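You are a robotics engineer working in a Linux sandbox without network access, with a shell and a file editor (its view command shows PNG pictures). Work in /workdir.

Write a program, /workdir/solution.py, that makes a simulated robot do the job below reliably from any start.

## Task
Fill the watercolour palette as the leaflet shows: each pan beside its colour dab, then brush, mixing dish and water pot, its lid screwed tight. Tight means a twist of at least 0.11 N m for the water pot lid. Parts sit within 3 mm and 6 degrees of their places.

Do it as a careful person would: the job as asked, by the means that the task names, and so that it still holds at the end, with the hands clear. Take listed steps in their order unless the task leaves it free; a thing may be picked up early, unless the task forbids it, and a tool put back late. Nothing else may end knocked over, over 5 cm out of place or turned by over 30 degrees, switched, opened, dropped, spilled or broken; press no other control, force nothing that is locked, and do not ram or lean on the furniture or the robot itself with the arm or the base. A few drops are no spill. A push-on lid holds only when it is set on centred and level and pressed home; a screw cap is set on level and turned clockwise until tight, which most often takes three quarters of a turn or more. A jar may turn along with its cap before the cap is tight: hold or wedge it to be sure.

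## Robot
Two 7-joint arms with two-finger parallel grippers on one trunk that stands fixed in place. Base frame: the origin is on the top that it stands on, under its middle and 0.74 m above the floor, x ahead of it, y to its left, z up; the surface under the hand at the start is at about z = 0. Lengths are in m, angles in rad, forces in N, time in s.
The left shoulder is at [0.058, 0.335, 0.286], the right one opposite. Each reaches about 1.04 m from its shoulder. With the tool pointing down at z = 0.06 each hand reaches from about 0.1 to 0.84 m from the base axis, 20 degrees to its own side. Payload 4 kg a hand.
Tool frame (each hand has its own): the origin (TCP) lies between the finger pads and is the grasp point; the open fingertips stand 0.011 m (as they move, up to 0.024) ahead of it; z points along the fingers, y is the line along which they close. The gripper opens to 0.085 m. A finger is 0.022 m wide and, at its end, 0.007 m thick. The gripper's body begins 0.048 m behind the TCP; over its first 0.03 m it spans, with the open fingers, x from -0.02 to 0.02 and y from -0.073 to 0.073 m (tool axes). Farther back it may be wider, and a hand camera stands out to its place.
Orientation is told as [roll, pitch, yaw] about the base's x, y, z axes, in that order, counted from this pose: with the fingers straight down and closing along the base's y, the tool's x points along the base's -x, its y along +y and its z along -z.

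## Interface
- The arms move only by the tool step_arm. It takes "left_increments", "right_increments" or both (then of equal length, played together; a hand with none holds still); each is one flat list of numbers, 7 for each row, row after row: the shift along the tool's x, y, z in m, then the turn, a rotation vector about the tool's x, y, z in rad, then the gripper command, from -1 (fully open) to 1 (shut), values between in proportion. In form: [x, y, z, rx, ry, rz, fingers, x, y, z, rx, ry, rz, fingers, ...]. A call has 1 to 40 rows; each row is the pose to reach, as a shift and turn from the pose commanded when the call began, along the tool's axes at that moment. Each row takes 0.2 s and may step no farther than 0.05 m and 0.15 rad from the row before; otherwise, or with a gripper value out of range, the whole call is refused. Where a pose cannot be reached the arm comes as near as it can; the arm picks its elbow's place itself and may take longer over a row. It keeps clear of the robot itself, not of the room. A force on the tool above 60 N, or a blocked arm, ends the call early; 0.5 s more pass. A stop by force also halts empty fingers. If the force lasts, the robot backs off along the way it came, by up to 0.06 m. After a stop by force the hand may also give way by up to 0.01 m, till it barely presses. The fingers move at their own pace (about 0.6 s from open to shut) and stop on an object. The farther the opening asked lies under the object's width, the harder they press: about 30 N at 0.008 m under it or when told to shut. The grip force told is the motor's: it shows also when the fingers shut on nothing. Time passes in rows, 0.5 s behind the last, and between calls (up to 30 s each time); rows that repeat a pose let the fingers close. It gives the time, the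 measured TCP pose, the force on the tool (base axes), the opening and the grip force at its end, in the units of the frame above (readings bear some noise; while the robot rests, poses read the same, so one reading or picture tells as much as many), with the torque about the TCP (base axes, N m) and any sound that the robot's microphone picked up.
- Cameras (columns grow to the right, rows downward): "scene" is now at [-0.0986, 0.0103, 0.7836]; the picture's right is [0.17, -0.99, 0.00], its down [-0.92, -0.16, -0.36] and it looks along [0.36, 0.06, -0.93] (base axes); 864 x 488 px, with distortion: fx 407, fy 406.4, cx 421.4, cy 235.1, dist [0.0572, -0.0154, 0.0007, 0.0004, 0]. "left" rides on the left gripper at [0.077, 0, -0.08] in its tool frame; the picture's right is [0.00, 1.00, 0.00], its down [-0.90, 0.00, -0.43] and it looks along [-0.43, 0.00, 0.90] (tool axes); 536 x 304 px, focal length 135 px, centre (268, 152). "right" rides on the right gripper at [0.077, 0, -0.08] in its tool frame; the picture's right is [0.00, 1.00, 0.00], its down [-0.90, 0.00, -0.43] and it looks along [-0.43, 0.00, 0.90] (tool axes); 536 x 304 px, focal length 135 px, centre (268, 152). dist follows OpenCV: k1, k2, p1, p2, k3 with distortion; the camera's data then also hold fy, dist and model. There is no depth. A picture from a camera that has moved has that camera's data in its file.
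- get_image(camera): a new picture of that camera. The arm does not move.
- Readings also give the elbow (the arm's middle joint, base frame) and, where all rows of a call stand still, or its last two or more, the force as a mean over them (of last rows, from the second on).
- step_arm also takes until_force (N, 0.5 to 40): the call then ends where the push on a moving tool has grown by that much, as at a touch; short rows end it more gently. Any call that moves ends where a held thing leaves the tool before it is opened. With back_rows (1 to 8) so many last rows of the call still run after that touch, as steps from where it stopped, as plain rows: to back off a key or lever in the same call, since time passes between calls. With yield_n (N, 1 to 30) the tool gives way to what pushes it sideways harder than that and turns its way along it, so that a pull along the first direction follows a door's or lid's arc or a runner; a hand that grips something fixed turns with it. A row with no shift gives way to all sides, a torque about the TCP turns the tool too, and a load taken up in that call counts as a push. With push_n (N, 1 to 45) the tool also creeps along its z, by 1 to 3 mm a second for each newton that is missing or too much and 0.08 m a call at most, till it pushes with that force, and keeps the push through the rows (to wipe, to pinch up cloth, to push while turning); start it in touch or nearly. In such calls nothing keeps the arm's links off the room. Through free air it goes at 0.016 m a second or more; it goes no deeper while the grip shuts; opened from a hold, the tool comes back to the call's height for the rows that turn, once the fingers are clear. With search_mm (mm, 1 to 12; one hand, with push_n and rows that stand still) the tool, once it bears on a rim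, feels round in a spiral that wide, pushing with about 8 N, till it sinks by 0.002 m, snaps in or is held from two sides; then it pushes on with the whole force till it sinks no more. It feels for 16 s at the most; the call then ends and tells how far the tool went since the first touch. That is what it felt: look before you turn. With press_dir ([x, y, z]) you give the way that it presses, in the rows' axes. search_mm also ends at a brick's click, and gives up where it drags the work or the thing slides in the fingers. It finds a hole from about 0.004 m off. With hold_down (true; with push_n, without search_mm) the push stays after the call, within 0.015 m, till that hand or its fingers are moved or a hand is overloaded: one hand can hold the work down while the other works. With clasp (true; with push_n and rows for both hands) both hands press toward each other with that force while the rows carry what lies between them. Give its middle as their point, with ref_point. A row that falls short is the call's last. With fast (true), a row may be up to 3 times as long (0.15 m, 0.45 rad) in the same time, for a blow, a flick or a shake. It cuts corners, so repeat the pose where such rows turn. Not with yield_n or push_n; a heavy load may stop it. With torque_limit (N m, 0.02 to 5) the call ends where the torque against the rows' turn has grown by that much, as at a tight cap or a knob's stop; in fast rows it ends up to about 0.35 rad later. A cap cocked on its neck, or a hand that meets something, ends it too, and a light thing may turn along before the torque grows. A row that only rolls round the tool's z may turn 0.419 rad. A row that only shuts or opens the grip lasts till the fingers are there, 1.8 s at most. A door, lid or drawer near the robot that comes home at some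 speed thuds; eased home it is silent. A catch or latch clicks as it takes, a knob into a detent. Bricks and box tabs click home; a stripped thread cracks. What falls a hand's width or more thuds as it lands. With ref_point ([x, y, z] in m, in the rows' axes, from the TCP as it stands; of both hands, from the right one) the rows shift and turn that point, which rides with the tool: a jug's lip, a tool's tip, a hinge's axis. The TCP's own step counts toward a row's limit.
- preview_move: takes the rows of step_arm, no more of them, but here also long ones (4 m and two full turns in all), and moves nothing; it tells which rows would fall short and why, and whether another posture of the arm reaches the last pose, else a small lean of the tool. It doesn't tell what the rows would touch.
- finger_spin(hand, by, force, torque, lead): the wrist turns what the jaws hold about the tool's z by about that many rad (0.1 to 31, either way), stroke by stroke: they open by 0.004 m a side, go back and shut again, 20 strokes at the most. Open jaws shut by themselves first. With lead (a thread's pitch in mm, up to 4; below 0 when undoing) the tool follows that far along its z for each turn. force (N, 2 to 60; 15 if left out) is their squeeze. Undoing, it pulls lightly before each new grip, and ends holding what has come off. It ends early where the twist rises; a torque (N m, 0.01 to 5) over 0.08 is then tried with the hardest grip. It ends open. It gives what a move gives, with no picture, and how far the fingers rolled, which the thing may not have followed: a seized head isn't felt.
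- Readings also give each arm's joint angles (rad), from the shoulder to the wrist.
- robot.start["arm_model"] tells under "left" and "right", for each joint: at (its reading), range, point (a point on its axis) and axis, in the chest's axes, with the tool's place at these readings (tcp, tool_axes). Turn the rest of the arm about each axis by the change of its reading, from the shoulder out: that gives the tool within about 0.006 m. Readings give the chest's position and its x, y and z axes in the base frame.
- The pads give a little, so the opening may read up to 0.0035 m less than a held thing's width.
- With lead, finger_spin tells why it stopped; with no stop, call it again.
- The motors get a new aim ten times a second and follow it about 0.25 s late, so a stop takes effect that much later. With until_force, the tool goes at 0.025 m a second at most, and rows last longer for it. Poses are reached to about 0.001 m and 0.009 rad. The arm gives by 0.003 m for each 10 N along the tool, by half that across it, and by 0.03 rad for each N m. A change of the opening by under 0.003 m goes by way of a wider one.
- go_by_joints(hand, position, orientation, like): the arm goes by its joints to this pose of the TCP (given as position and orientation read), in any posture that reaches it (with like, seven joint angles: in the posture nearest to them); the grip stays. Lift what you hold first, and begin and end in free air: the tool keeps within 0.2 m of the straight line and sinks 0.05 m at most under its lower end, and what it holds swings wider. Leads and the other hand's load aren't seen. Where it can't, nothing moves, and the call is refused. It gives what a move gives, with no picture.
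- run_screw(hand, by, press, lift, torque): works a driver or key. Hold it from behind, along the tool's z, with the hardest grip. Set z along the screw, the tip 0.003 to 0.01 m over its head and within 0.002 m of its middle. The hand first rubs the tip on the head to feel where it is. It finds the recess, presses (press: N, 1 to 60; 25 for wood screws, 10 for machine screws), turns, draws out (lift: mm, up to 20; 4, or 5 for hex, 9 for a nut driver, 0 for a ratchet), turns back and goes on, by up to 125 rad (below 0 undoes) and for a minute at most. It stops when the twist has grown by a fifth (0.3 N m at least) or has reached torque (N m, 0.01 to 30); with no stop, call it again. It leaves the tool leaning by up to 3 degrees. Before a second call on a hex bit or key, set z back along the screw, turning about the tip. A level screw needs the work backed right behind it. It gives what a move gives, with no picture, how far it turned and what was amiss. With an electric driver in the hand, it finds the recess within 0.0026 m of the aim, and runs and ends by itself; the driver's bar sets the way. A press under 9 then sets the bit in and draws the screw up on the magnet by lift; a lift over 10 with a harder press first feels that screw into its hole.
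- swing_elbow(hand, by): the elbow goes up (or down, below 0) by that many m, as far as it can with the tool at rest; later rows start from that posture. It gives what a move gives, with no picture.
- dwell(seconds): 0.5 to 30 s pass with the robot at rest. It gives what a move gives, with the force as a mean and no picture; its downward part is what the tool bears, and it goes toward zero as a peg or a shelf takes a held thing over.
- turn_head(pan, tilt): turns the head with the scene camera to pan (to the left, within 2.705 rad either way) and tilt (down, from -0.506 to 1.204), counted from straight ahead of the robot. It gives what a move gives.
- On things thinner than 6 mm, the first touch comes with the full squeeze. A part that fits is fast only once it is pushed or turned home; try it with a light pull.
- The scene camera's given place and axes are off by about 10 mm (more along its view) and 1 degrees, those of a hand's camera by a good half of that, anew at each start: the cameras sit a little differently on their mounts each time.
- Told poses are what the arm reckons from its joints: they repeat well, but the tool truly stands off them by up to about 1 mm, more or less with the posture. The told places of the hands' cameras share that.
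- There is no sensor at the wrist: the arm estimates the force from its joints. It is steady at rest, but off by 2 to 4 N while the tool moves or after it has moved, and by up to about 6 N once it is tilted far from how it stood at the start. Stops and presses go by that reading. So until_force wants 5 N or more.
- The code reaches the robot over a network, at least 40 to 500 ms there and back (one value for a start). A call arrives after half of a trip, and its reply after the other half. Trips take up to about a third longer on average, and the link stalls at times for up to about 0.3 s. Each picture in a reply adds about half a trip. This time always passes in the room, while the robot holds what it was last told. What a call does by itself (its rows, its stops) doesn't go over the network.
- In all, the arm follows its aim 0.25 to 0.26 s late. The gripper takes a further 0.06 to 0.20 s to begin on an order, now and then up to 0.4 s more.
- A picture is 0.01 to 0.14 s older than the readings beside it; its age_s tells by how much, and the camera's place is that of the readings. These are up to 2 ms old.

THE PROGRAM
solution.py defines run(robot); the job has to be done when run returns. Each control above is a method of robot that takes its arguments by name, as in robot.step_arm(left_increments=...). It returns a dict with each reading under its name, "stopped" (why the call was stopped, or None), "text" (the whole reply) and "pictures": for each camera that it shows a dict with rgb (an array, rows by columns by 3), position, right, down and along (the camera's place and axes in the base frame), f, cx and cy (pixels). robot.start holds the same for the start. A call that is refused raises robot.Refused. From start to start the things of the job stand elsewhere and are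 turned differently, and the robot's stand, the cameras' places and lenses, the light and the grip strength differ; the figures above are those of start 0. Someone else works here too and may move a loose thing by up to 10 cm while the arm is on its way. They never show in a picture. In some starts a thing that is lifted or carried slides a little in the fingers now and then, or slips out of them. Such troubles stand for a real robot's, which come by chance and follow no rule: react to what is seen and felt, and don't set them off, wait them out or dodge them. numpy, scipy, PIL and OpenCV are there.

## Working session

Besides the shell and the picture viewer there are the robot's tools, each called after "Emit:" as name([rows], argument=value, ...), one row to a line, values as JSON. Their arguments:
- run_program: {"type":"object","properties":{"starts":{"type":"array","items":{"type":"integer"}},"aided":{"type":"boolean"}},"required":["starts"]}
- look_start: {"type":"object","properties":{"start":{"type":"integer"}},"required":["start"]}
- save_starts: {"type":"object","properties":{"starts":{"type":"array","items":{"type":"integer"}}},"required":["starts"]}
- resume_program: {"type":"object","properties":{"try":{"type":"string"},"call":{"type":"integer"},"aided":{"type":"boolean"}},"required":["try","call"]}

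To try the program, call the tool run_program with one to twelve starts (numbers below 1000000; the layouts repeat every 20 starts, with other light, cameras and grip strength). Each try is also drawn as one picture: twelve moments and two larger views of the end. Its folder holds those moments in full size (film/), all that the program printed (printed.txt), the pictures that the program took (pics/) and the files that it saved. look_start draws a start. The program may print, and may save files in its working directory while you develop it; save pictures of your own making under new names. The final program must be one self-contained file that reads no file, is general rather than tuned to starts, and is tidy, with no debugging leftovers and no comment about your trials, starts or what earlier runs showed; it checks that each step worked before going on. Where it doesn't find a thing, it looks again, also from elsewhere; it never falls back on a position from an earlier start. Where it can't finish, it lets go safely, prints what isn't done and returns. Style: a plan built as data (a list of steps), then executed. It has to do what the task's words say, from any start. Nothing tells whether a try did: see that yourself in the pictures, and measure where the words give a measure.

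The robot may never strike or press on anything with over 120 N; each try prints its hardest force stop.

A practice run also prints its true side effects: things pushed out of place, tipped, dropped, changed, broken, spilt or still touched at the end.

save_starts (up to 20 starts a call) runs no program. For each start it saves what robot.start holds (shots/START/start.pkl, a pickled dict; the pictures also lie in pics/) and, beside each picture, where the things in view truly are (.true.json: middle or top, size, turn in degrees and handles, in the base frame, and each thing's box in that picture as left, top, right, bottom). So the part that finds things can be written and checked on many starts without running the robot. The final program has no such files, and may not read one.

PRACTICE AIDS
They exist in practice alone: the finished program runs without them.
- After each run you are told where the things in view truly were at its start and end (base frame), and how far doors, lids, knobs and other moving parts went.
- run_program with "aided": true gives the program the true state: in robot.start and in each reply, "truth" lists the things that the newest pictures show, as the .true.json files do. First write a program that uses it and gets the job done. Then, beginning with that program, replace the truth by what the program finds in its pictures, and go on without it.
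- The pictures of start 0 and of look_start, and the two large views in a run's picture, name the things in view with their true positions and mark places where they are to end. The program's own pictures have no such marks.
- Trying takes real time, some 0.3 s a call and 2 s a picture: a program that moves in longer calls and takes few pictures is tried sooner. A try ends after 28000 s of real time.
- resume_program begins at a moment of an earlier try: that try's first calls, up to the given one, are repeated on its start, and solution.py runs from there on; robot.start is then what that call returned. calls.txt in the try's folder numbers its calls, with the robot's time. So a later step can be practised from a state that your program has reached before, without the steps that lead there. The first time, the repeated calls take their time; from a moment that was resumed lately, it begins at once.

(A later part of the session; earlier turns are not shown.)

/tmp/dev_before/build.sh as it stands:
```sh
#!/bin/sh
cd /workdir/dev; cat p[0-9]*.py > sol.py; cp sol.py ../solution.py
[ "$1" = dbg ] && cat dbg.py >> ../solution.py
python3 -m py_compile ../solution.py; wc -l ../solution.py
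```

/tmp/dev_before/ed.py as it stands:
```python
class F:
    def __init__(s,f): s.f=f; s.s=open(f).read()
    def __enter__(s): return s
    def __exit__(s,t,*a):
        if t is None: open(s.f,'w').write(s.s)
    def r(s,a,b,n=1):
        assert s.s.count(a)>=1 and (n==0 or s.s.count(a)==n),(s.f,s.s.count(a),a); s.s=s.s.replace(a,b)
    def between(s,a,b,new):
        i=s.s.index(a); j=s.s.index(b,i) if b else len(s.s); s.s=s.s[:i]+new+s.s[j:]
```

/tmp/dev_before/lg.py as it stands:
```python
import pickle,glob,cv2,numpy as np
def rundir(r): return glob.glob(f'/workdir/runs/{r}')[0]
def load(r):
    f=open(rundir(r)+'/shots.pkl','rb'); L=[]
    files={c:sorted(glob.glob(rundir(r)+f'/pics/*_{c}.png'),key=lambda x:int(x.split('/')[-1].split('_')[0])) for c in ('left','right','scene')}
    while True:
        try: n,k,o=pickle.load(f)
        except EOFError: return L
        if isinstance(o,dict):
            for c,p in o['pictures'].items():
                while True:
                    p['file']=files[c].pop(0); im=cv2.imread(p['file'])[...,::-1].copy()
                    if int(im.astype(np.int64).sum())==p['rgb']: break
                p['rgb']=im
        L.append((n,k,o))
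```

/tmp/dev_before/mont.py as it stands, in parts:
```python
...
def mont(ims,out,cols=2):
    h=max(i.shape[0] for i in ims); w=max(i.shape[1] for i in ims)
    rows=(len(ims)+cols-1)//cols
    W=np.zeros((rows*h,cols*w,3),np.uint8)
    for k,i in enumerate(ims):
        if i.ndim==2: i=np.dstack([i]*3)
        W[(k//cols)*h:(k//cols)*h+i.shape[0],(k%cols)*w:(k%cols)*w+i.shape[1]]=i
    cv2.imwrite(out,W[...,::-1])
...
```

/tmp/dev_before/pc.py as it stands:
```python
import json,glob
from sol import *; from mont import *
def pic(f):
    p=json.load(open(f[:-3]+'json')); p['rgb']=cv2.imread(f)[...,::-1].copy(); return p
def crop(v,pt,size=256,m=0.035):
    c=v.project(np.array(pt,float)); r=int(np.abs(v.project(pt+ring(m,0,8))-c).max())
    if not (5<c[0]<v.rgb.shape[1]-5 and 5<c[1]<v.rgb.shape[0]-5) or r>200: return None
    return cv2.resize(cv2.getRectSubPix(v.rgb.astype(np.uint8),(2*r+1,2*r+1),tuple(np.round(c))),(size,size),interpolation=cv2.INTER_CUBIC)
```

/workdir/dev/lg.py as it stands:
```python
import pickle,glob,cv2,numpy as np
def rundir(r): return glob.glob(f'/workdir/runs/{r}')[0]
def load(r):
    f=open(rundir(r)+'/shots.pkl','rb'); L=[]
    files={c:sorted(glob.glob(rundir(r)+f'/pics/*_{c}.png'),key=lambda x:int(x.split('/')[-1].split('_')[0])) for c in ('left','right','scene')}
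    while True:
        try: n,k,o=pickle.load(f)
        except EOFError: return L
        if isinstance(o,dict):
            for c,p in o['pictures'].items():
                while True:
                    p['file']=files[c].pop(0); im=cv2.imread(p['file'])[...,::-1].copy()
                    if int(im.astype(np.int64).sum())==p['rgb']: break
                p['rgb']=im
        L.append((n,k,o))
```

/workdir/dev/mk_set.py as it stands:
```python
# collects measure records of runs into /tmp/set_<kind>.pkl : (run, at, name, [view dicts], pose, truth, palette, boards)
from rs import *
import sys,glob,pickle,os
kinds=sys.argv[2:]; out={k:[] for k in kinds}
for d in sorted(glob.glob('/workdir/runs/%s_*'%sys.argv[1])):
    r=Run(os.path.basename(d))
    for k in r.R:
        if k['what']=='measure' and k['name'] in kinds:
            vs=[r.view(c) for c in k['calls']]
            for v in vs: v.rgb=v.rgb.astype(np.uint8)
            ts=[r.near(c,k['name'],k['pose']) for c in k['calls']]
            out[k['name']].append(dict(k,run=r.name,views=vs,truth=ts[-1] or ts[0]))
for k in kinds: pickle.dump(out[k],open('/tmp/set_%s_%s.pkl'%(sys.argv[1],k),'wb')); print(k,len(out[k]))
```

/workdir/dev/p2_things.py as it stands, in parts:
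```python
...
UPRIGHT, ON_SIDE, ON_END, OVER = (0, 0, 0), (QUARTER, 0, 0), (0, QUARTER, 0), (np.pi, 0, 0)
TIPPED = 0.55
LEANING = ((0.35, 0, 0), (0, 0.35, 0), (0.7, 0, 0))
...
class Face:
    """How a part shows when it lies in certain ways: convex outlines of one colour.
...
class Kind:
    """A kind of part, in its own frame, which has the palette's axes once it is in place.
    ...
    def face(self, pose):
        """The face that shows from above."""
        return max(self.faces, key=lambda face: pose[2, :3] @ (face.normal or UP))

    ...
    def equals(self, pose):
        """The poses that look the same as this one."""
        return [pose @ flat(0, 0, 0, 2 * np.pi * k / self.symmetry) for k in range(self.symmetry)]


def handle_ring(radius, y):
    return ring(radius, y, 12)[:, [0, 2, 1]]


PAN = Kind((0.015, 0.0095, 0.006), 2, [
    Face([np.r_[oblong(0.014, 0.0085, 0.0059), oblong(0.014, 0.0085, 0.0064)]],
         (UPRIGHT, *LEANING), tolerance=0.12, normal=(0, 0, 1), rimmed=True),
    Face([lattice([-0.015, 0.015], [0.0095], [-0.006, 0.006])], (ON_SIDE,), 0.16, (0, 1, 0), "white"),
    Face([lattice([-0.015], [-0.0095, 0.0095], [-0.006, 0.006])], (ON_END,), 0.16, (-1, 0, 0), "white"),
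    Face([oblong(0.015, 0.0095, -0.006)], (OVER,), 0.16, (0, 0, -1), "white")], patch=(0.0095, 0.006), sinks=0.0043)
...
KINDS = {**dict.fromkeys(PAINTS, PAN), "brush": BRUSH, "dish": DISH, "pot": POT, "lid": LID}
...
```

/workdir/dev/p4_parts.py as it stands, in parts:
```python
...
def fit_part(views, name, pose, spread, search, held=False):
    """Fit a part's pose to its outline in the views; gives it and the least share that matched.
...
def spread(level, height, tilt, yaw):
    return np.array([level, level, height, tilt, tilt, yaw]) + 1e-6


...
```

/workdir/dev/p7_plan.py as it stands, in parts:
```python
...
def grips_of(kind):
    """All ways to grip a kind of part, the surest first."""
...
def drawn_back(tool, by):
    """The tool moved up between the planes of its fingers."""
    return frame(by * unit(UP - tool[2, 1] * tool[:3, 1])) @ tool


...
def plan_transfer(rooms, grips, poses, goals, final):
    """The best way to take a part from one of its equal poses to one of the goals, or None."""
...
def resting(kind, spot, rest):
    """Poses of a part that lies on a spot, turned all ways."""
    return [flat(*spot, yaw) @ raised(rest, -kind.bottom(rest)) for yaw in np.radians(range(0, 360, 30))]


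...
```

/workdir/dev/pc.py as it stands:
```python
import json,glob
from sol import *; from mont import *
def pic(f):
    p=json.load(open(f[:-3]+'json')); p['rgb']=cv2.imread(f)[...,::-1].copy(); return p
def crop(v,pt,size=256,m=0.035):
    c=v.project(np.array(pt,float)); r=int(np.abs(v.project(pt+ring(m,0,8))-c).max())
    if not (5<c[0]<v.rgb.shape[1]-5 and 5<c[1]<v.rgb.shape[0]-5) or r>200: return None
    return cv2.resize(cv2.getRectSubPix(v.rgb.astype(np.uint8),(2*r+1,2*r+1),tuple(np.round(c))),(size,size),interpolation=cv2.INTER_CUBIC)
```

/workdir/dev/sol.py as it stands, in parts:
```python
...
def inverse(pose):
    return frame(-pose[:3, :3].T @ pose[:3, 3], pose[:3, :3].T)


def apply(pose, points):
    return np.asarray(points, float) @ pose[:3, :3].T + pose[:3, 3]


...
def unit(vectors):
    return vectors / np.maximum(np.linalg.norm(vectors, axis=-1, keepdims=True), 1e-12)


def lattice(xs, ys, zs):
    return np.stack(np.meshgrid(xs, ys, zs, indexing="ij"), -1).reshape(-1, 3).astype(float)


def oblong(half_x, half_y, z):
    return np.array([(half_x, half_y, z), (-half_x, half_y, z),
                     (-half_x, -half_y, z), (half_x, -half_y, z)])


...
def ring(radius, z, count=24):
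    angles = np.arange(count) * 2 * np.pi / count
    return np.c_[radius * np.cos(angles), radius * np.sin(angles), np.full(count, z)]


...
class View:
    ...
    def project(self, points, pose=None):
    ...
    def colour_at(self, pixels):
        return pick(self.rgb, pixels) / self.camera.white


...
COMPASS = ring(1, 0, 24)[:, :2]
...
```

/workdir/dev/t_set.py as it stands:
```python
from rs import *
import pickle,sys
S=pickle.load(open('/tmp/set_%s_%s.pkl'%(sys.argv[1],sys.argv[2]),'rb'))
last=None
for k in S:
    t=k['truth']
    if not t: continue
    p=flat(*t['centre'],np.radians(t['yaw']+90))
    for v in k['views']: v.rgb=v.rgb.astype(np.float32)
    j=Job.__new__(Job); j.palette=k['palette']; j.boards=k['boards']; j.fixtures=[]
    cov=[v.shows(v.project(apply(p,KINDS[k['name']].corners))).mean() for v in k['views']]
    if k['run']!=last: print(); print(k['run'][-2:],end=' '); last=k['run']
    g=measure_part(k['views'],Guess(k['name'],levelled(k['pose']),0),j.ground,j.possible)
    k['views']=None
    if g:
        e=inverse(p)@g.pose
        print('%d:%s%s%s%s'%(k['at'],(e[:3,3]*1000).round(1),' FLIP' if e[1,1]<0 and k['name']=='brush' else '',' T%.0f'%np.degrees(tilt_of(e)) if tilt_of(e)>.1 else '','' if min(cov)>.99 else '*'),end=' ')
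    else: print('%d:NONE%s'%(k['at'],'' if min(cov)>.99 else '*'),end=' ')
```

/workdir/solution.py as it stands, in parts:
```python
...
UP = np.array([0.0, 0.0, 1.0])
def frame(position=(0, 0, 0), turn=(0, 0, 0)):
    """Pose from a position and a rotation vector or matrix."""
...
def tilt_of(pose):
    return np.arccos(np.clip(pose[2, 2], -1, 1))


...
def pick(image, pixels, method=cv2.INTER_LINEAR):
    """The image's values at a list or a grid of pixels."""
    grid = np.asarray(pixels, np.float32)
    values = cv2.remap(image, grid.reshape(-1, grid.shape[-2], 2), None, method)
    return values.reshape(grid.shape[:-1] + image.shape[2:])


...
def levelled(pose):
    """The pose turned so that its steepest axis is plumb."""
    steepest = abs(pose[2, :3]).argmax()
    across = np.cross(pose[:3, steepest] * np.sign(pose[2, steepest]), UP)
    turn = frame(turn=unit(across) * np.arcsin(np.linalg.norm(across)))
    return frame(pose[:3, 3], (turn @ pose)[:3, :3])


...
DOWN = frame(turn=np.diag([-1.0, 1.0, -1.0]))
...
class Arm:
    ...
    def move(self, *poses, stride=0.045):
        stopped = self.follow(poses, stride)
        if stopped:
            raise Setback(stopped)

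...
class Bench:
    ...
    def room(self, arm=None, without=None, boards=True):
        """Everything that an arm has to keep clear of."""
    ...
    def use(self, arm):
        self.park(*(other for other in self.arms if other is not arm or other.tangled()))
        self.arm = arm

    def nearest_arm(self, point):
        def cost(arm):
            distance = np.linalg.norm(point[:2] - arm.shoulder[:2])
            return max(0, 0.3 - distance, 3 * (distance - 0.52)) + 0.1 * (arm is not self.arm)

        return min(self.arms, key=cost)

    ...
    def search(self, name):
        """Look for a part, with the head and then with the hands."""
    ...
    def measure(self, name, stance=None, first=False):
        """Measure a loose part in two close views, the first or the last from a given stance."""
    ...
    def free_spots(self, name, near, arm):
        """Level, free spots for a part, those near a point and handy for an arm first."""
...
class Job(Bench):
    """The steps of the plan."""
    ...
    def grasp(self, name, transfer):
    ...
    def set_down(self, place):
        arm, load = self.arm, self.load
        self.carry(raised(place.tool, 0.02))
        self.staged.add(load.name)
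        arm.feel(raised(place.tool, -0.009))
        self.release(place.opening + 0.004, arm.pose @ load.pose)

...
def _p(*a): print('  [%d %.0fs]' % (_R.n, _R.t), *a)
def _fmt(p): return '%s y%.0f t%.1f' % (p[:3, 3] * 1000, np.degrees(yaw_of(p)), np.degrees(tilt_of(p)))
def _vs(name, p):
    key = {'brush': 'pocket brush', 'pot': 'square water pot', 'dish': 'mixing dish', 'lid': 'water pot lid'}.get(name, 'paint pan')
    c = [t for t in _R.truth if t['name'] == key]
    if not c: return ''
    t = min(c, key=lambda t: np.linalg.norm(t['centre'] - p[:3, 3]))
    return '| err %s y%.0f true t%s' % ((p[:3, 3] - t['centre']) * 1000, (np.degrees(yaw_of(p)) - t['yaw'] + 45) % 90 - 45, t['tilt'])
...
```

```bash
cd /workdir/dev && python3 mk_set.py 013 brush pot lid dish && cat > v_d.py <<'E'
from rs import *
import pickle,sys
def crop(v,c,rad,size=150):
    px=v.project(c+ring(rad,0)); m=px.mean(0); r=int(np.ptp(px,axis=0).max()/2)
    return cv2.resize(cv2.getRectSubPix(v.rgb.astype(np.uint8),(2*r+1,2*r+1),tuple(m)),(size,size),interpolation=cv2.INTER_CUBIC)
if __name__=='__main__':
    S=pickle.load(open('/tmp/set_013_dish.pkl','rb')); ims=[]
    S=[k for k in S if k['truth']]
    for k in [k for k in S if k['run'].endswith('41')][:6]+[k for k in S if not k['run'].endswith('41')][:18:3]:
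        ims+=[crop(v,np.array(k['truth']['centre']),.034) for v in k['views']]
    S=pickle.load(open('/tmp/set_013_lid.pkl','rb'))
    for k in [k for k in S if k['truth']['centre'][2]<.03][:4]:
        ims+=[crop(v,np.array(k['truth']['centre']),.028) for v in k['views']]
    mont(ims,'/tmp/a.png',8)
E
python3 v_d.py
```

```text
brush 41
pot 23
lid 41
dish 43
```

View /tmp/a.png

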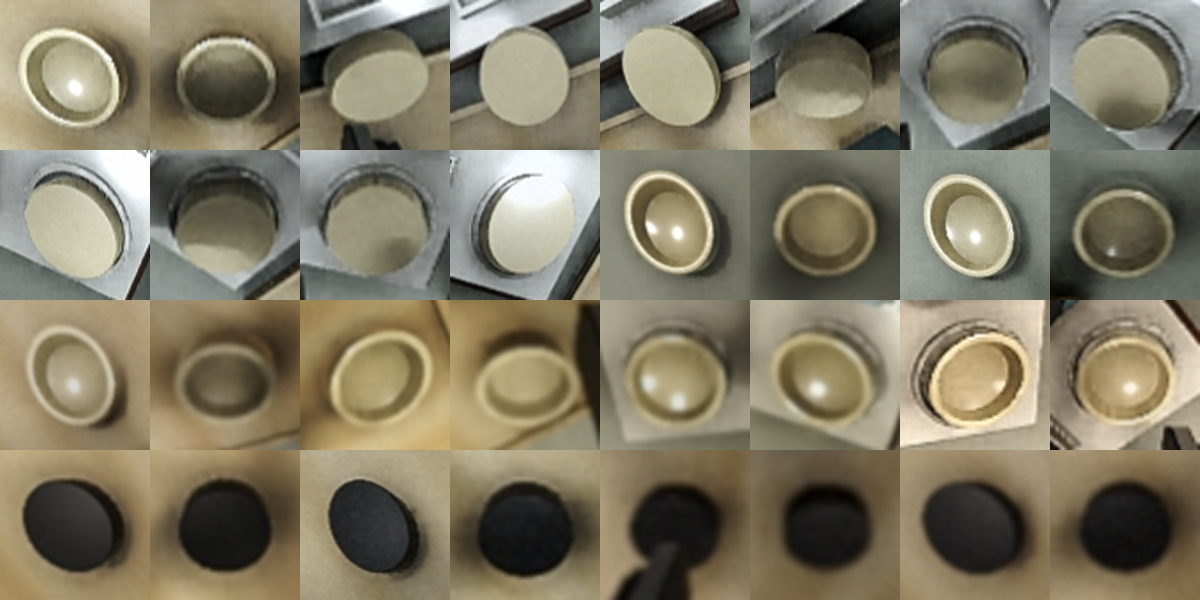

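```bash
cd /workdir/dev && cat > e5.py <<'E'
from ed import F
with F('p2_things.py') as f:
    f.r('key=lambda face: pose[2, :3] @ (face.normal or UP))','key=lambda face: pose[2, :3] @ face.normal if face.normal else 0.65)')
    f.r('''    Face([ring(0.022, 0.0068), ring(0.019, 0.0068)],
         (UPRIGHT, LEANING[0]), tolerance=0.25, normal=(0, 0, 1))], patch''','''    Face([ring(0.022, 0.0068), ring(0.019, 0.0068)], (UPRIGHT, LEANING[0]), tolerance=0.25, normal=(0, 0, 1)),
    Face([ring(0.022, -0.0072)], (OVER,), tolerance=0.2, normal=(0, 0, -1)),
    Face([np.r_[ring(0.022, -0.0072), ring(0.022, 0.0072)]], (ON_SIDE,), 0.2)], patch''')
with F('p7_plan.py') as f:
    f.r('better = frame(turn=ON_SIDE if tilt_of(pose) > 2.2 else UPRIGHT)','better = frame(turn=UPRIGHT if tilt_of(pose) < 2.2 else ON_SIDE if kind is PAN else ON_END)')
E
python3 e5.py; cat > x_flip.py <<'E'

def _tip(self, name, times):
    """practice: turn a part by quarter turns, with views after each"""
    kind = KINDS[name]
    if name not in self.loose: self.search(name)
    self.use(self.nearest_arm(self.loose[name].pose[:3, 3])); self.measure(name, first=True)
    for rest in ((0, np.pi / 2, 0), (0, np.pi, 0))[:int(times)]:
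        pose = self.loose[name].pose
        rooms = {arm: self.room(arm, name) for arm in self.arms}
        for spot in self.free_spots(name, pose[:3, 3], self.arm)[:5]:
            tr = plan_transfer(rooms, grips_of(kind), kind.equals(pose), resting(kind, spot, frame(turn=rest)), False)
            if tr: break
        _p('TIP', name, tr and (tr.arm.name, _fmt(tr.pick.tool @ DOWN), _fmt(tr.place.tool @ DOWN)))
        self.grasp(name, tr); self.arm.move(drawn_back(self.arm.aim, 0.025), stride=0.02); self.set_down(tr.place)
        keep = self.loose[name]; keep.pose = levelled(keep.pose)
        for _ in range(2):
            with contextlib.suppress(Setback): self.measure(name, first=True)
            self.loose[name] = keep
        _p('TIPPED', name, _fmt(keep.pose), _vs(name, keep.pose))
    self.refuted.clear(); self.staged.clear()
Job.tip = _tip
PLAN = [("survey",), ("tip", "lid", "2"), ("tip", "dish", "2"), ("tip", "pot", "1"), ("overview",)]
ATTEMPTS = 2
E
./build.sh dbg; cat x_flip.py >> ../solution.py
```

```text
1968 ../solution.py
```

Emit:
run_program(starts=[26,38,41], aided=true)

```text
start 26: the program ran to its end; ended at 343 s after 147 calls; force stops 0; side effects: none; picture: runs/014_start26/film.png
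truly, at the start (base frame, m): paint pan middle [0.446, 0.397, 0.012], turned -162.0 degrees; paint pan middle [0.164, 0.288, 0.006], turned -29.0 degrees; paint pan middle [0.177, -0.022, 0.006], turned -174.0 degrees; paint pan middle [0.34, 0.429, 0.012], turned 30.0 degrees; paint pan middle [0.271, -0.287, 0.006], turned -76.0 degrees; paint pan middle [0.32, 0.31, 0.012], turned 92.0 degrees; paint pan middle [0.389, 0.313, 0.012], turned -174.0 degrees; paint pan middle [0.153, 0.419, 0.006], turned 80.0 degrees; paint pan middle [0.18, -0.118, 0.006], turned -94.0 degrees; paint pan middle [0.283, 0.475, 0.012], turned 117.0 degrees; paint pan middle [0.387, 0.47, 0.012], turned -174.0 degrees; pocket brush middle [0.416, -0.125, 0.018], turned -89.0 degrees; square water pot middle [0.355, -0.027, 0.024], turned -113.0 degrees; mixing dish middle [0.408, -0.3, 0.008], turned 64.0 degrees; water pot lid middle [0.307, -0.142, 0.012], turned -162.0 degrees; paint parts board middle [0.333, -0.116, 0.01], turned -89.0 degrees
truly, at the end (base frame, m): paint pan middle [0.446, 0.397, 0.012], turned -162.0 degrees; paint pan middle [0.164, 0.288, 0.006], turned -29.0 degrees; paint pan middle [0.177, -0.022, 0.006], turned -174.0 degrees; paint pan middle [0.34, 0.429, 0.012], turned 30.0 degrees; paint pan middle [0.271, -0.287, 0.006], turned -76.0 degrees; paint pan middle [0.32, 0.31, 0.012], turned 92.0 degrees; paint pan middle [0.389, 0.313, 0.012], turned -174.0 degrees; paint pan middle [0.153, 0.419, 0.006], turned 80.0 degrees; paint pan middle [0.18, -0.118, 0.006], turned -94.0 degrees; paint pan middle [0.283, 0.475, 0.012], turned 117.0 degrees; paint pan middle [0.387, 0.47, 0.012], turned -174.0 degrees; pocket brush middle [0.416, -0.125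, 0.018], turned -89.0 degrees; square water pot middle [0.349, -0.06, 0.024], turned -120.0 degrees; mixing dish middle [0.411, -0.316, 0.008], turned 152.0 degrees; water pot lid middle [0.155, -0.18, 0.006], turned -148.0 degrees; yellow t-shirt middle [0.311, -0.429, 0.037], its own corners (two of the hem, then the upper outer ends) [[0.23, -0.384, 0.002], [0.398, -0.359, 0.012], [0.376, -0.414, 0.001], [0.276, -0.429, 0.001]], the middle of its top edge [0.398, -0.489, 0.006], 19% lying open
            
                                                                                                                                
                                                                                                                                
                                                                                                                                
                                                                                                                                
                                                                                                                                
                                                                                                                                
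                                                                                                                                
                                                                                                                                
                                                                                                                                
                                                                                                                                
                                                                                                                                
                                                                                                                                
                                                                                                                                
                                                                                                                                
                                                                                                                                
                                                                                                                                
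                                                                                                                                
                                                                                                                                
                                                                                                                                
calls 147 sim 342.0 real 460 cpu 56

start 38: the program ran to its end; ended at 280 s after 129 calls; force stops 0; side effects: none; picture: runs/014_start38/film.png
truly, at the start (base frame, m): paint pan middle [0.408, 0.225, 0.012], turned -93.0 degrees; paint pan middle [0.116, 0.09, 0.006], turned -150.0 degrees; paint pan middle [0.191, -0.097, 0.006], turned 105.0 degrees; paint pan middle [0.299, 0.242, 0.012], turned -176.0 degrees; paint pan middle [0.128, 0.23, 0.006], turned 102.0 degrees; paint pan middle [0.233, -0.423, 0.012], turned 101.0 degrees; paint pan middle [0.316, 0.167, 0.012], turned -121.0 degrees; paint pan middle [0.373, 0.147, 0.012], turned -86.0 degrees; paint pan middle [0.239, 0.187, 0.012], turned 161.0 degrees; paint pan middle [0.146, -0.206, 0.006], turned -156.0 degrees; paint pan middle [0.33, 0.297, 0.012], turned -95.0 degrees; paint pan middle [0.363, 0.258, 0.012], turned 106.0 degrees; pocket brush middle [0.43, -0.371, 0.018], turned -95.0 degrees; square water pot middle [0.288, -0.265, 0.024], turned 43.0 degrees; mixing dish middle [0.346, -0.426, 0.014], turned -95.0 degrees; water pot lid middle [0.28, -0.32, 0.012], turned 103.0 degrees
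truly, at the end (base frame, m): paint pan middle [0.408, 0.225, 0.012], turned -93.0 degrees; paint pan middle [0.116, 0.09, 0.006], turned -150.0 degrees; paint pan middle [0.191, -0.097, 0.006], turned 105.0 degrees; paint pan middle [0.299, 0.242, 0.012], turned -176.0 degrees; paint pan middle [0.128, 0.23, 0.006], turned 102.0 degrees; paint pan middle [0.233, -0.423, 0.012], turned 101.0 degrees; paint pan middle [0.316, 0.167, 0.012], turned -121.0 degrees; paint pan middle [0.373, 0.147, 0.012], turned -86.0 degrees; paint pan middle [0.239, 0.187, 0.012], turned 161.0 degrees; paint pan middle [0.146, -0.206, 0.006], turned -156.0 degrees; paint pan middle [0.33, 0.297, 0.012], turned -95.0 degrees; paint pan middle [0.363, 0.258, 0.012], turned 106.0 degrees; pocket brush middle [0.43, -0.371, 0.018], turned -95.0 degrees; square water pot middle [0.288, -0.265, 0.024], turned 43.0 degrees; mixing dish middle [0.462, -0.188, 0.008], turned -82.0 degrees; water pot lid middle [0.365, -0.315, 0.012], turned -147.0 degrees
            
                                                                                                                                
                                                                                                                                
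                                                                                                                                
                                                                                                                                
                                                                                                                                
                                                                                                                                
                                                                                                                                
                                                                                                                                
                                                                                                                                
                                                                                                                                
                                                                                                                                
                                                                                                                                
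                                                                                                                                
                                                                                                                                
                                                                                                                                
                                                                                                                                
                                                                                                                                
                                                                                                                                
                                                                                                                                
calls 129 sim 280.1 real 366 cpu 52

start 41: the program ran to its end; ended at 330 s after 138 calls; force stops 0; side effects: none; picture: runs/014_start41/film.png
truly, at the start (base frame, m): paint pan middle [0.431, 0.247, 0.012], turned 90.0 degrees; paint pan middle [0.2, 0.155, 0.01], turned 95.0 degrees; paint pan middle [0.168, -0.25, 0.006], turned -178.0 degrees; paint pan middle [0.352, 0.197, 0.012], turned -109.0 degrees; paint pan middle [0.065, 0.232, 0.006], turned 21.0 degrees; paint pan middle [0.376, -0.504, 0.006], turned 64.0 degrees; paint pan middle [0.289, 0.175, 0.012], turned -68.0 degrees; paint pan middle [0.433, 0.174, 0.012], turned -23.0 degrees; paint pan middle [0.192, 0.214, 0.006], turned -85.0 degrees; paint pan middle [0.228, -0.34, 0.012], turned -165.0 degrees; paint pan middle [0.296, 0.297, 0.012], turned -119.0 degrees; paint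 pan middle [0.376, 0.303, 0.012], turned 159.0 degrees; pocket brush middle [0.427, -0.324, 0.018], turned -92.0 degrees; square water pot middle [0.326, -0.252, 0.024], turned 10.0 degrees; mixing dish middle [0.345, -0.383, 0.014], turned -92.0 degrees; water pot lid middle [0.382, -0.308, 0.012], turned 26.0 degrees
truly, at the end (base frame, m): paint pan middle [0.431, 0.247, 0.012], turned 90.0 degrees; paint pan middle [0.2, 0.155, 0.01], turned 95.0 degrees; paint pan middle [0.168, -0.25, 0.006], turned -178.0 degrees; paint pan middle [0.352, 0.197, 0.012], turned -109.0 degrees; paint pan middle [0.065, 0.232, 0.006], turned 21.0 degrees; paint pan middle [0.376, -0.504, 0.006], turned 64.0 degrees; paint pan middle [0.289, 0.175, 0.012], turned -68.0 degrees; paint pan middle [0.433, 0.174, 0.012], turned -23.0 degrees; paint pan middle [0.192, 0.214, 0.006], turned -85.0 degrees; paint pan middle [0.228, -0.34, 0.012], turned -165.0 degrees; paint pan middle [0.296, 0.297, 0.012], turned -119.0 degrees; paint pan middle [0.376, 0.303, 0.012], turned 159.0 degrees; pocket brush middle [0.426, -0.324, 0.018], turned -92.0 degrees; square water pot middle [0.35, -0.24, 0.024], turned 0.0 degrees; mixing dish middle [0.32, -0.36, 0.014], turned 67.0 degrees; water pot lid middle [0.391, -0.397, 0.012], turned -48.0 degrees
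            
                                                                                                                                
                                                                                                                                
                                                                                                                                
                                                                                                                                
                                                                                                                                
                                                                                                                                
                                                                                                                                
                                                                                                                                
                                                                                                                                
                                                                                                                                
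                                                                                                                                
                                                                                                                                
                                                                                                                                
                                                                                                                                
                                                                                                                                
                                                                                                                                
                                                                                                                                
                                                                                                                                
                                                                                                                                
calls 138 sim 328.8 real 418 cpu 54
```

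```bash
cd /workdir && for s in 26 38 41; do echo == $s; grep -E "TIP|^tip|STOP|measure (lid|dish|pot)|Error" runs/014_start$s/printed.txt | tr -s ' ' | sed -E 's/y-?[0-9]+ //g; s/TIP (lid|dish|pot) .*(t[0-9.]+).*(t[0-9.]+).*/TIP \1 \2 \3/; s/measure //' | cut -c1-100 | awk 'NR<=22'; done; cd dev; python3 mk_set.py 014 pot lid dish; cat > v_d2.py <<'E'
from v_d import *
ims=[]
for n in ('lid','dish','pot'):
    S=[k for k in pickle.load(open('/tmp/set_014_%s.pkl'%n,'rb')) if k['truth'] and k['truth']['tilt']>45]
    for k in S[::2]: ims+=[crop(v,np.array(k['truth']['centre']),.036) for v in k['views']]
mont(ims,'/tmp/a.png',8)
E
python3 v_d2.py
```

```text
== 26
 [43 116s] lid [ 306.6 -141.8 10.9] t2.4 c0.02 | err [-0.4 0.2 -1.1] true t0
 [43 116s] TIP lid t45.0 t45.0
 [57 149s] lid [ 305.7 -135.3 22.3] t89.5 c0.22 | err [-0.3 -0.3 -0.7] true t90
 [61 156s] lid [ 305.6 -135.3 22.6] t89.8 c0.24 | err [-0.4 -0.3 -0.4] true t90
 [61 156s] TIPPED lid [ 305.3 -134.5 23.8] t90.0 | err [-0.7 0.5 0.8] true t90
 [61 156s] TIP lid t33.2 t60.0
 [73 184s] lid [ 155.3 -180.2 4.9] t1.1 c0.07 | err [ 0.3 -0.2 -1.1] true t180
 [77 189s] lid [ 155.2 -180.3 4.9] t3.6 c0.08 | err [ 0.2 -0.3 -1.1] true t180
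 [77 189s] TIPPED lid [ 155.4 -180. 7.7] t180.0 | err [0.4 0. 1.7] true t180
 [83 206s] dish [ 407.8 -299.1 7.7] t0.4 c0.01 | err [-0.2 0.9 -0.3] true t0
 [83 206s] TIP dish t30.0 t60.0
 [97 238s] dish NONE at [ 410. -314.9 22.6] t90.0| err [-0. -0.9 0.6] true t90
 [101 246s] dish NONE at [ 410. -314.9 22.6] t90.0| err [-0. -0.9 0.6] true t90
 [101 246s] TIPPED dish [ 410. -314.9 22.6] t90.0 | err [-0. -0.9 0.6] true t90
 [101 246s] TIP dish t30.0 t60.0
 [115 276s] dish [ 410.4 -315.2 7.1] t177.9 c0.35 | err [-0.6 0.8 -0.9] true t180
 [119 282s] dish [ 410.4 -315. 7.1] t177.6 c0.29 | err [-0.6 1. -0.9] true t180
 [119 282s] TIPPED dish [ 410.1 -314.8 8.3] t180.0 | err [-0.9 1.2 0.3] true t180
 [123 290s] pot [354.7 -26.6 23.4] t1.4 c0.14 | err [-0.3 0.4 -0.6] true t0
 [123 290s] TIP pot t30.0 t60.0
 [138 322s] pot NONE at [348.4 -59.4 23.8] t90.0| err [-0.6 0.6 -0.2] true t90
 [142 329s] pot NONE at [348.4 -59.4 23.8] t90.0| err [-0.6 0.6 -0.2] true t90
== 38
 [38 95s] lid [ 280.6 -319.8 11.3] t1.7 c0.06 | err [ 0.6 0.2 -0.7] true t0
 [38 95s] TIP lid t30.0 t60.0
 [51 122s] lid [ 368.7 -315.3 22.2] t83.3 c0.19 | err [ 0.7 0.7 -0.8] true t84
 [55 129s] lid [ 368.5 -315.5 22.2] t83.3 c0.22 | err [ 0.5 0.5 -0.8] true t84
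 [55 129s] TIPPED lid [ 364.2 -314.8 23.2] t90.0 | err [-3.8 1.2 0.2] true t84
 [55 129s] TIP lid t30.0 t60.0
 [68 154s] lid [ 365.2 -315.2 11.8] t0.6 c0.08 | err [ 0.2 -0.2 -0.2] true t180
 [72 160s] lid [ 365.2 -315.1 11.9] t1.2 c0.06 | err [ 0.2 -0.1 -0.1] true t180
 [72 160s] TIPPED lid [ 364.6 -316.3 11.7] t180.0 | err [-0.4 -1.3 -0.3] true t180
 [76 165s] dish [ 346.1 -425.7 13.7] t0.2 c0.01 | err [ 0.1 0.3 -0.3] true t0
 [76 165s] TIP dish t30.0 t60.0
 [89 191s] dish [ 442.5 -202.2 7.6] t0.4 c0.09 | err [ 0.5 0.8 -0.4] true t0
 [93 198s] dish [ 442.6 -202.2 7.7] t0.6 c0.10 | err [ 0.6 0.8 -0.3] true t0
 [93 198s] TIPPED dish [ 439.7 -163.7 22.3] t90.0 | err [-2.3 39.3 14.3] true t0
 [93 198s] TIP dish t33.2 t60.0
tip dish 2: the fingers did not close on it
 [102 216s] dish [ 450.3 -202.3 7.9] t0.4 c0.07 | err [ 0.3 0.7 -0.1] true t0
 [102 216s] TIP dish t30.0 t60.0
 [117 250s] dish [ 461.9 -187.7 7.7] t0.5 c0.07 | err [-0.1 0.3 -0.3] true t0
 [121 257s] dish [ 461.8 -187.8 7.9] t0.5 c0.05 | err [-0.2 0.2 -0.1] true t0
 [121 257s] TIPPED dish [ 439.4 -165.6 21.3] t90.0 | err [-22.6 22.4 13.3] true t0
 [121 257s] TIP dish t46.9 t45.0
== 41
 [38 110s] lid [ 381.5 -308.4 11.6] t0.6 c0.04 | err [-0.5 -0.4 -0.4] true t0
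 [38 110s] TIP lid t30.0 t60.0
 [52 142s] lid [ 375.9 -311.5 22.9] t87.6 c0.17 | err [-0.1 -0.5 -0.1] true t87
 [56 150s] lid [ 375.9 -311.4 22.8] t87.7 c0.17 | err [-0.1 -0.4 -0.2] true t87
 [56 150s] TIPPED lid [ 379.9 -315.3 23.1] t90.0 | err [ 3.9 -4.3 0.1] true t87
 [56 150s] TIP lid t30.0 t60.0
 [70 182s] lid [ 379.9 -315.6 12.3] t1.9 c0.02 | err [-0.1 0.4 0.3] true t180
 [74 189s] lid [ 379.9 -315.7 12.3] t0.7 c0.02 | err [-0.1 0.3 0.3] true t180
 [74 189s] TIPPED lid [ 379.9 -315.6 10.9] t180.0 | err [-0.1 0.4 -1.1] true t180
 [78 196s] dish [ 344.7 -383. 13.5] t0.7 c0.01 | err [-0.3 -0. -0.5] true t0
 [78 196s] TIP dish t30.0 t60.0
 [92 228s] dish [ 323.2 -362.3 28.2] t90.3 c0.33 | err [ 0.2 -0.3 0.2] true t90
 [96 236s] dish [ 323.2 -362.2 28.1] t90.2 c0.34 | err [ 0.2 -0.2 0.1] true t90
 [96 236s] TIPPED dish [ 319.9 -360.2 28.1] t90.0 | err [-3.1 1.8 0.1] true t90
 [96 236s] TIP dish t30.0 t60.0
 [110 266s] dish [ 320. -359.8 12.8] t176.9 c0.34 | err [-0. 0.2 -1.2] true t180
 [114 275s] dish [ 320.1 -359.9 12.8] t176.4 c0.36 | err [ 0.1 0.1 -1.2] true t180
 [114 275s] TIPPED dish [ 320. -360.4 14.5] t180.0 | err [-0. -0.4 0.5] true t180
 [118 283s] pot [ 325.5 -252.1 23.4] t1.1 c0.01 | err [-0.5 -0.1 -0.6] true t0
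 [118 283s] TIP pot t30.0 t60.0
 [131 312s] pot [ 350. -240. 24.1] t85.9 c0.40 | err [-0. 0. 0.1] true t90
 [135 321s] pot NONE at [ 350. -240.9 24.3] t90.0| err [-0. -0.9 0.3] true t90
pot 6
lid 15
dish 16
```

View /tmp/a.png

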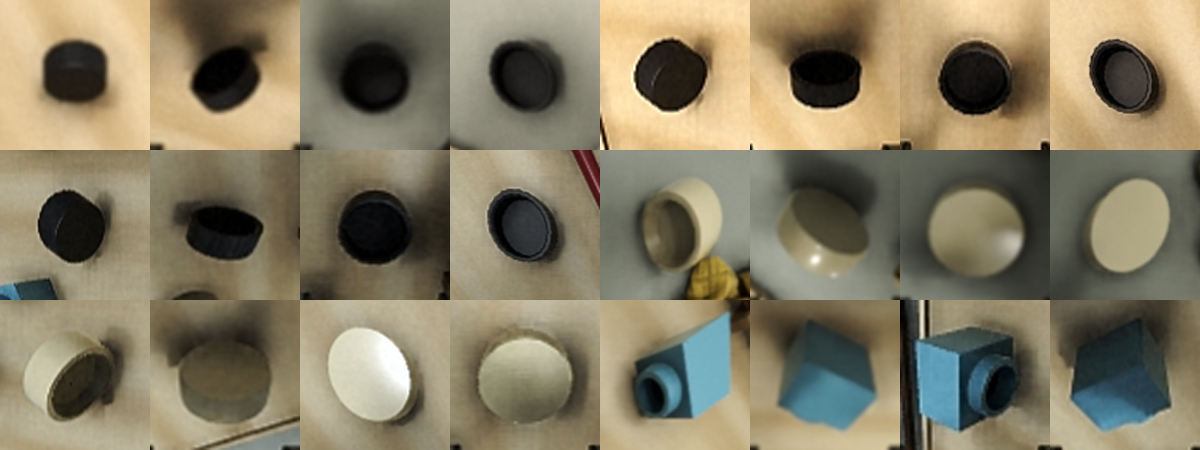

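```bash
cd /workdir/dev; cat > t_h.py <<'E'
from rs import *
import pickle,sys
np.set_printoptions(precision=2)
for n,rr in (('lid',np.arange(6,16.1,1.5)),('dish',np.arange(10,21,1.5)),('pot',np.arange(2,14,1.5))):
  kind=KINDS[n]; P={}
  for run in ('014','013'):
    for k in pickle.load(open('/tmp/set_%s_%s.pkl'%(run,n),'rb')):
        t=k['truth']
        if not t: continue
        p=k['result'][0] if k['result'] else k['pose']
        if np.linalg.norm(p[:3,3]-t['centre'])>.002: continue
        edge=45<t['tilt']<135
        if (edge and p[:3,2]@k['pose'][:3,2]<0) or (not edge and (tilt_of(p)>1.5)!=(t['tilt']>90)): p=p@frame(turn=OVER)
        for v in k['views']:
            e=unit(apply(inverse(p),v.pose[:3,3])); end=np.sign(e[2])
            if abs(e[2])<.3: continue
            ways=COMPASS[COMPASS@unit(e[:2])<-.3]
            L=np.log(np.array([pick(v.rgb.astype(np.float32),v.project(apply(p,np.c_[ways*r/1000,np.full(len(ways),end*kind.half[2])]))).mean(-1) for r in rr])/v.camera.white.mean()+.01)
            P.setdefault(('open' if end==(-1 if n=='lid' else 1) else 'shut','edge' if edge else 'flat'),[]).append(np.median(L-L[-2],1))
  print(n,rr)
  for key,a in P.items():
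      a=np.array(a); print(' ',key,len(a),'lo',np.percentile(a,5,0),'md',np.median(a,0),'hi',np.percentile(a,95,0))
E
python3 t_h.py | tr -s ' '
```

```text
lid [ 6. 7.5 9. 10.5 12. 13.5 15. ]
 ('shut', 'flat') 86 lo [-0.04 -0.03 -0.03 -0.05 -0.04 0. -0.33] md [ 0.09 0.07 0.06 0.04 0.03 0. -0.05] hi [0.18 0.15 0.12 0.12 0.1 0. 0.45]
 ('shut', 'edge') 6 lo [-0.53 -0.54 -0.55 -0.54 -0.34 0. -0.37] md [ 0.04 0.03 0.04 0.08 0.05 0. -0.16] hi [0.24 0.25 0.21 0.19 0.15 0. 0.38]
 ('open', 'edge') 6 lo [-1.89 -2.07 -1.94 -1.62 -0.9 0. 0.15] md [-0.94 -0.86 -1.03 -1.11 -0.45 0. 0.64] hi [-0.56 -0.59 -0.53 -0.53 -0.13 0. 0.72]
 ('open', 'flat') 12 lo [ 0.29 0.06 0.11 -0.99 -1.07 0. 0.43] md [ 1.08 0.99 0.89 -0.51 -0.69 0. 1.09] hi [ 1.65 1.53 1.4 0.73 -0.38 0. 1.39]
dish [10. 11.5 13. 14.5 16. 17.5 19. 20.5]
 ('open', 'flat') 86 lo [-0.71 -0.89 -1.02 -1.03 -1. -1.01 0. -0.06] md [-0.14 -0.34 -0.61 -0.63 -0.59 -0.56 0. 0.09] hi [ 0.09 -0.02 -0.23 -0.31 -0.29 -0.26 0. 0.23]
 ('open', 'edge') 4 lo [-0.52 -0.5 -0.48 -0.48 -0.46 -0.29 0. -0.1 ] md [-0.28 -0.26 -0.23 -0.21 -0.24 -0.13 0. 0.05] hi [-0.03 0. 0.02 0.02 0.03 0.02 0. 0.15]
 ('shut', 'edge') 4 lo [ 0.07 0.02 0. -0. -0.02 -0.01 0. -0.12] md [ 0.12 0.07 0.05 0.05 0.02 0.03 0. -0.09] hi [ 0.16 0.13 0.11 0.09 0.07 0.06 0. -0.05]
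 ('shut', 'flat') 10 lo [-0.13 -0.1 -0.07 -0.04 -0.02 -0.01 0. -0.09] md [ 0. 0. 0. 0. -0. -0. 0. 0.] hi [0.11 0.12 0.1 0.08 0.05 0.02 0. 0.04]
pot [ 2. 3.5 5. 6.5 8. 9.5 11. 12.5]
 ('open', 'flat') 46 lo [-2.96 -2.72 -2.54 -2.08 -1.9 -1.93 0. 0.03] md [-2.25 -2.14 -2.02 -1.58 -1.41 -1.19 0. 0.24] hi [-1.22 -1.38 -1.04 -0.74 -0.67 -0.59 0. 0.78]
 ('open', 'edge') 4 lo [-1.67 -1.8 -1.92 -2.01 -1.08 -0.57 0. -0.12] md [-0.94 -0.69 -0.62 -0.54 -0.5 -0.36 0. 0.1 ] hi [-0.78 -0.54 -0.33 -0.23 -0.22 -0.13 0. 0.33]
 ('shut', 'edge') 4 lo [ 0.08 0.08 0.06 0.04 0.02 0.01 0. -0.03] md [ 0.11 0.1 0.09 0.06 0.03 0.02 0. -0.02] hi [0.18 0.15 0.11 0.07 0.06 0.03 0. 0.01]
```

```bash
cd /workdir/dev && cat > e6.py <<'E'
from ed import F
with F('p2_things.py') as f:
    f.r('''    sinks: how far it goes down past the rim of its seat.
''','''    sinks: how far it goes down past the rim of its seat.
    mouth: the radius and height of its open end, if it is hollow.
''')
    f.r('''    grip_at: tuple = (0, 0, 0)
''','''    grip_at: tuple = (0, 0, 0)
    mouth: tuple = None
''')
    f.between('PAN = Kind(','KINDS = ','''PAN = Kind((0.015, 0.0095, 0.006), 2, patch=(0.0095, 0.006), sinks=0.0043, faces=[
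    Face([np.r_[oblong(0.014, 0.0085, 0.0059), oblong(0.014, 0.0085, 0.0064)]],
         (UPRIGHT, *LEANING), 0.12, (0, 0, 1), rimmed=True),
    Face([lattice([-0.015, 0.015], [0.0095], [-0.006, 0.006])], (ON_SIDE,), 0.16, (0, 1, 0), "white"),
    Face([lattice([-0.015], [-0.0095, 0.0095], [-0.006, 0.006])], (ON_END,), 0.16, (-1, 0, 0), "white"),
    Face([oblong(0.015, 0.0095, -0.006)], (OVER,), 0.16, (0, 0, -1), "white")])
HANDLE = (-0.0283, 0.067)
BRUSH = Kind((0.0045, 0.067, 0.0045), 1, patch=(0.009, 0.002), sinks=0.0075, grip_at=(0, 0.007, -0.002), faces=[
    Face([np.r_[handle_ring(0.0044, HANDLE[0]), handle_ring(0.0041, 0.035), handle_ring(0.0023, HANDLE[1])]],
         (UPRIGHT,), 0.18)])
DISH = Kind((0.022, 0.022, 0.0075), 24, patch=(0.004, 0.007), sinks=0.0058, mouth=(0.0205, 0.007), faces=[
    Face([ring(0.022, 0.0068), ring(0.019, 0.0068)], (UPRIGHT, LEANING[0]), 0.25, (0, 0, 1)),
    Face([ring(0.022, -0.0068)], (OVER,), 0.2, (0, 0, -1)),
    Face([np.r_[ring(0.022, -0.0072), ring(0.022, 0.0072)]], (ON_SIDE,), 0.2)])
POT = Kind((0.018, 0.018, 0.018), 4, patch=(0.011, 0.009), sinks=0.011, grip_at=(0, 0, -0.002), mouth=(0.012, 0.018), faces=[
    Face([np.r_[oblong(0.018, 0.018, -0.018), oblong(0.018, 0.018, 0.010), ring(0.014, 0.018)]],
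         (UPRIGHT, ON_SIDE), 0.22)])
LID = Kind((0.017, 0.017, 0.0062), 24, patch=(0.004, 0.003), sinks=0.004, mouth=(0.013, -0.0062), faces=[
    Face([np.r_[ring(0.017, -0.0062), ring(0.017, 0.0062)]], (UPRIGHT, LEANING[0], ON_SIDE), 0.15)])
''')
with F('p4_parts.py') as f:
    f.r('''def in_sight(''','''def mouth_side(views, kind, pose):
    """The pose of a hollow part, turned so that its mouth is at the end that shows a shaded inner wall."""
    radius, height = kind.mouth
    votes = 0.1 * len(views) * pose[2, 2]
    for view in views:
        eye = unit(apply(inverse(pose), view.pose[:3, 3]))
        rim = ring(radius, np.copysign(height, eye[2]))
        arcs = rim[rim[:, :2] @ unit(eye[:2]) < -0.3 * radius] * np.linspace((0.45, 0.45, 1), (1, 1, 1), 8)[:, None]
        light = np.log(view.colour_at(view.project(apply(pose, arcs))).mean(-1) + 0.01)
        if abs(eye[2]) > 0.3:
            votes += np.sign(eye[2] * height) * (min(np.ptp(np.median(light - light[-1], 1)), 0.9) - 0.3)
    return pose if votes >= 0 else pose @ frame(turn=OVER)


def in_sight(''')
    f.between('''        if matched < 0.85 or kind is BRUSH:''','''                and (best is None''','''        if kind.face(pose) is not kind.face(guess.pose):
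            continue
        if matched < 0.85 or kind is not PAN:
            pose = mouth_side(views, kind, pose) if kind.mouth else pose
            pose, matched = fit_part(views, name, pose, spread(0.005, 0.006, 0.2, 0.2), 2)
        face = kind.face(pose)
        cost = 1 - matched + 0.15 * (tilt_of(pose) > 1)
        if (matched > (0.75 if kind is PAN and tilt_of(pose) > TIPPED else 0.5)
''')
E
python3 e6.py; ./build.sh; sed -i "s/' T%.0f'%np.degrees(tilt_of(e)) if tilt_of(e)>.1 else ''/(' T%.0f\/%.0f'%(np.degrees(tilt_of(e)),t['tilt']) if tilt_of(e)>.1 or t['tilt']>15 else '')+(' c%.2f'%g.cost if g.cost>.3 else '')/" t_set.py; (for n in lid dish pot; do python3 t_set.py 014 $n; done > /tmp/o) & for n in lid dish pot; do python3 t_set.py 013 $n; done | tr -s ' ' | sed -E 's/[0-9]+:\[[-0-9. ]*\]\*? ([0-9]|$)/\1/g; s/[0-9]+:\[[-0-9. ]*\]\*? ([0-9]|$)/\1/g' | grep :; wait; tr -s ' ' < /tmp/o
```

```text
1917 ../solution.py
35 4475:[ 0.3 0.5 -1.5] T6/0 
36 386:[ 0.3 1. -0.4] T8/0* 404:[ 0.6 0. -0.6] T10/0 416:[ 0.9 0.2 -0.6] T6/0 430:[ 0.8 -0.4 -1.9] T9/0 434:[ 1.3 -0.1 -1. ] T7/0 
37 372:[ 0.8 -0.2 -0.3] T8/0 44
41 360:NONE* 364:[ 1. 0.5 -3.7] T162/164 c0.43 384:[-0.1 0. -2.3] T165/180 c0.49 388:[ 0.2 0.5 -0.7] T177/180 c0.45 423:[-0.5 0.1 -0.7] T176/180 c0.33 434:NONE* 446:NONE* 458:[-0.8 0.4 0.4] T176/180* 
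36 400:[ 0.9 0.6 -0.2] T6/0 
37 386:[-0.4 4.1 0.1] c0.39 390:[-0.8 -0.1 -1.6] c0.33 
38 345:[ 0.2 -0.5 -1.9] c0.32 
54 453:[-0.1 -0.5 -0.5] T6/0 

26 43:[-0.4 -0.4 -1.3] 57:[ 0.4 -0.3 -0.5] T90/90 61:[ 0.4 -0.2 -0.4] T90/90 73:[ 0.4 0.1 -1.2] T178/180 77:[ 0.3 -0. -1.1] T176/180 
38 38:[-0.6 -0.1 -0.8] 51:[-1. 0. -0.8] T83/84 55:[-0.7 -0. -0.8] T83/84 68:[ 0.2 0.1 -0.1] T179/180 72:[ 0.3 0.1 -0.1] T179/180 
41 38:[-0.1 0.7 -0.4] 52:[-0.4 -0.2 -0.1] T88/87 56:[-0.4 -0.1 -0.2] T88/87 70:[0.3 0.3 0.3] T177/180 74:[0.2 0.3 0.3] T179/180 
26 83:[ 0.6 -0.7 -0.3] 97:[-0.4 -0.3 0.2] T93/90 c0.51 101:[-0.4 -0. 0.2] T88/90 c0.46 115:[-0.4 -0.9 -0.6] T178/180 c0.35 119:[-0.6 -0.9 -0.4] T178/180 
38 76:[ 0. 0.3 -0.4] 89:[-0.5 -0.8 -0.4] 93:[-0.6 -0.8 -0.3] 102:[-0.1 -0.8 -0.1]* 117:[-0.1 0.3 -0.3] 121:[-0.1 0.2 -0.1] 
41 78:[-0.3 -0. -0.5] 92:[0.1 0.3 0.2] T90/90 c0.33 96:[0.1 0.3 0.1] T90/90 c0.34 110:[ 0.1 -0.2 -0.7] T177/180 c0.32 114:[-0. -0.1 -0.8] T176/180 c0.36 
26 123:[-0.4 0.3 -0.6] 138:[-0.5 0.7 -0.3] T86/90 c0.41 142:[-0.7 0.6 -0.4] T86/90 c0.44 
41 118:[-0. 0.5 -0.6] 131:[0. 0. 0.1] T86/90 c0.40 135:[-1. 0.5 -0.5] T90/90 c0.44 
```

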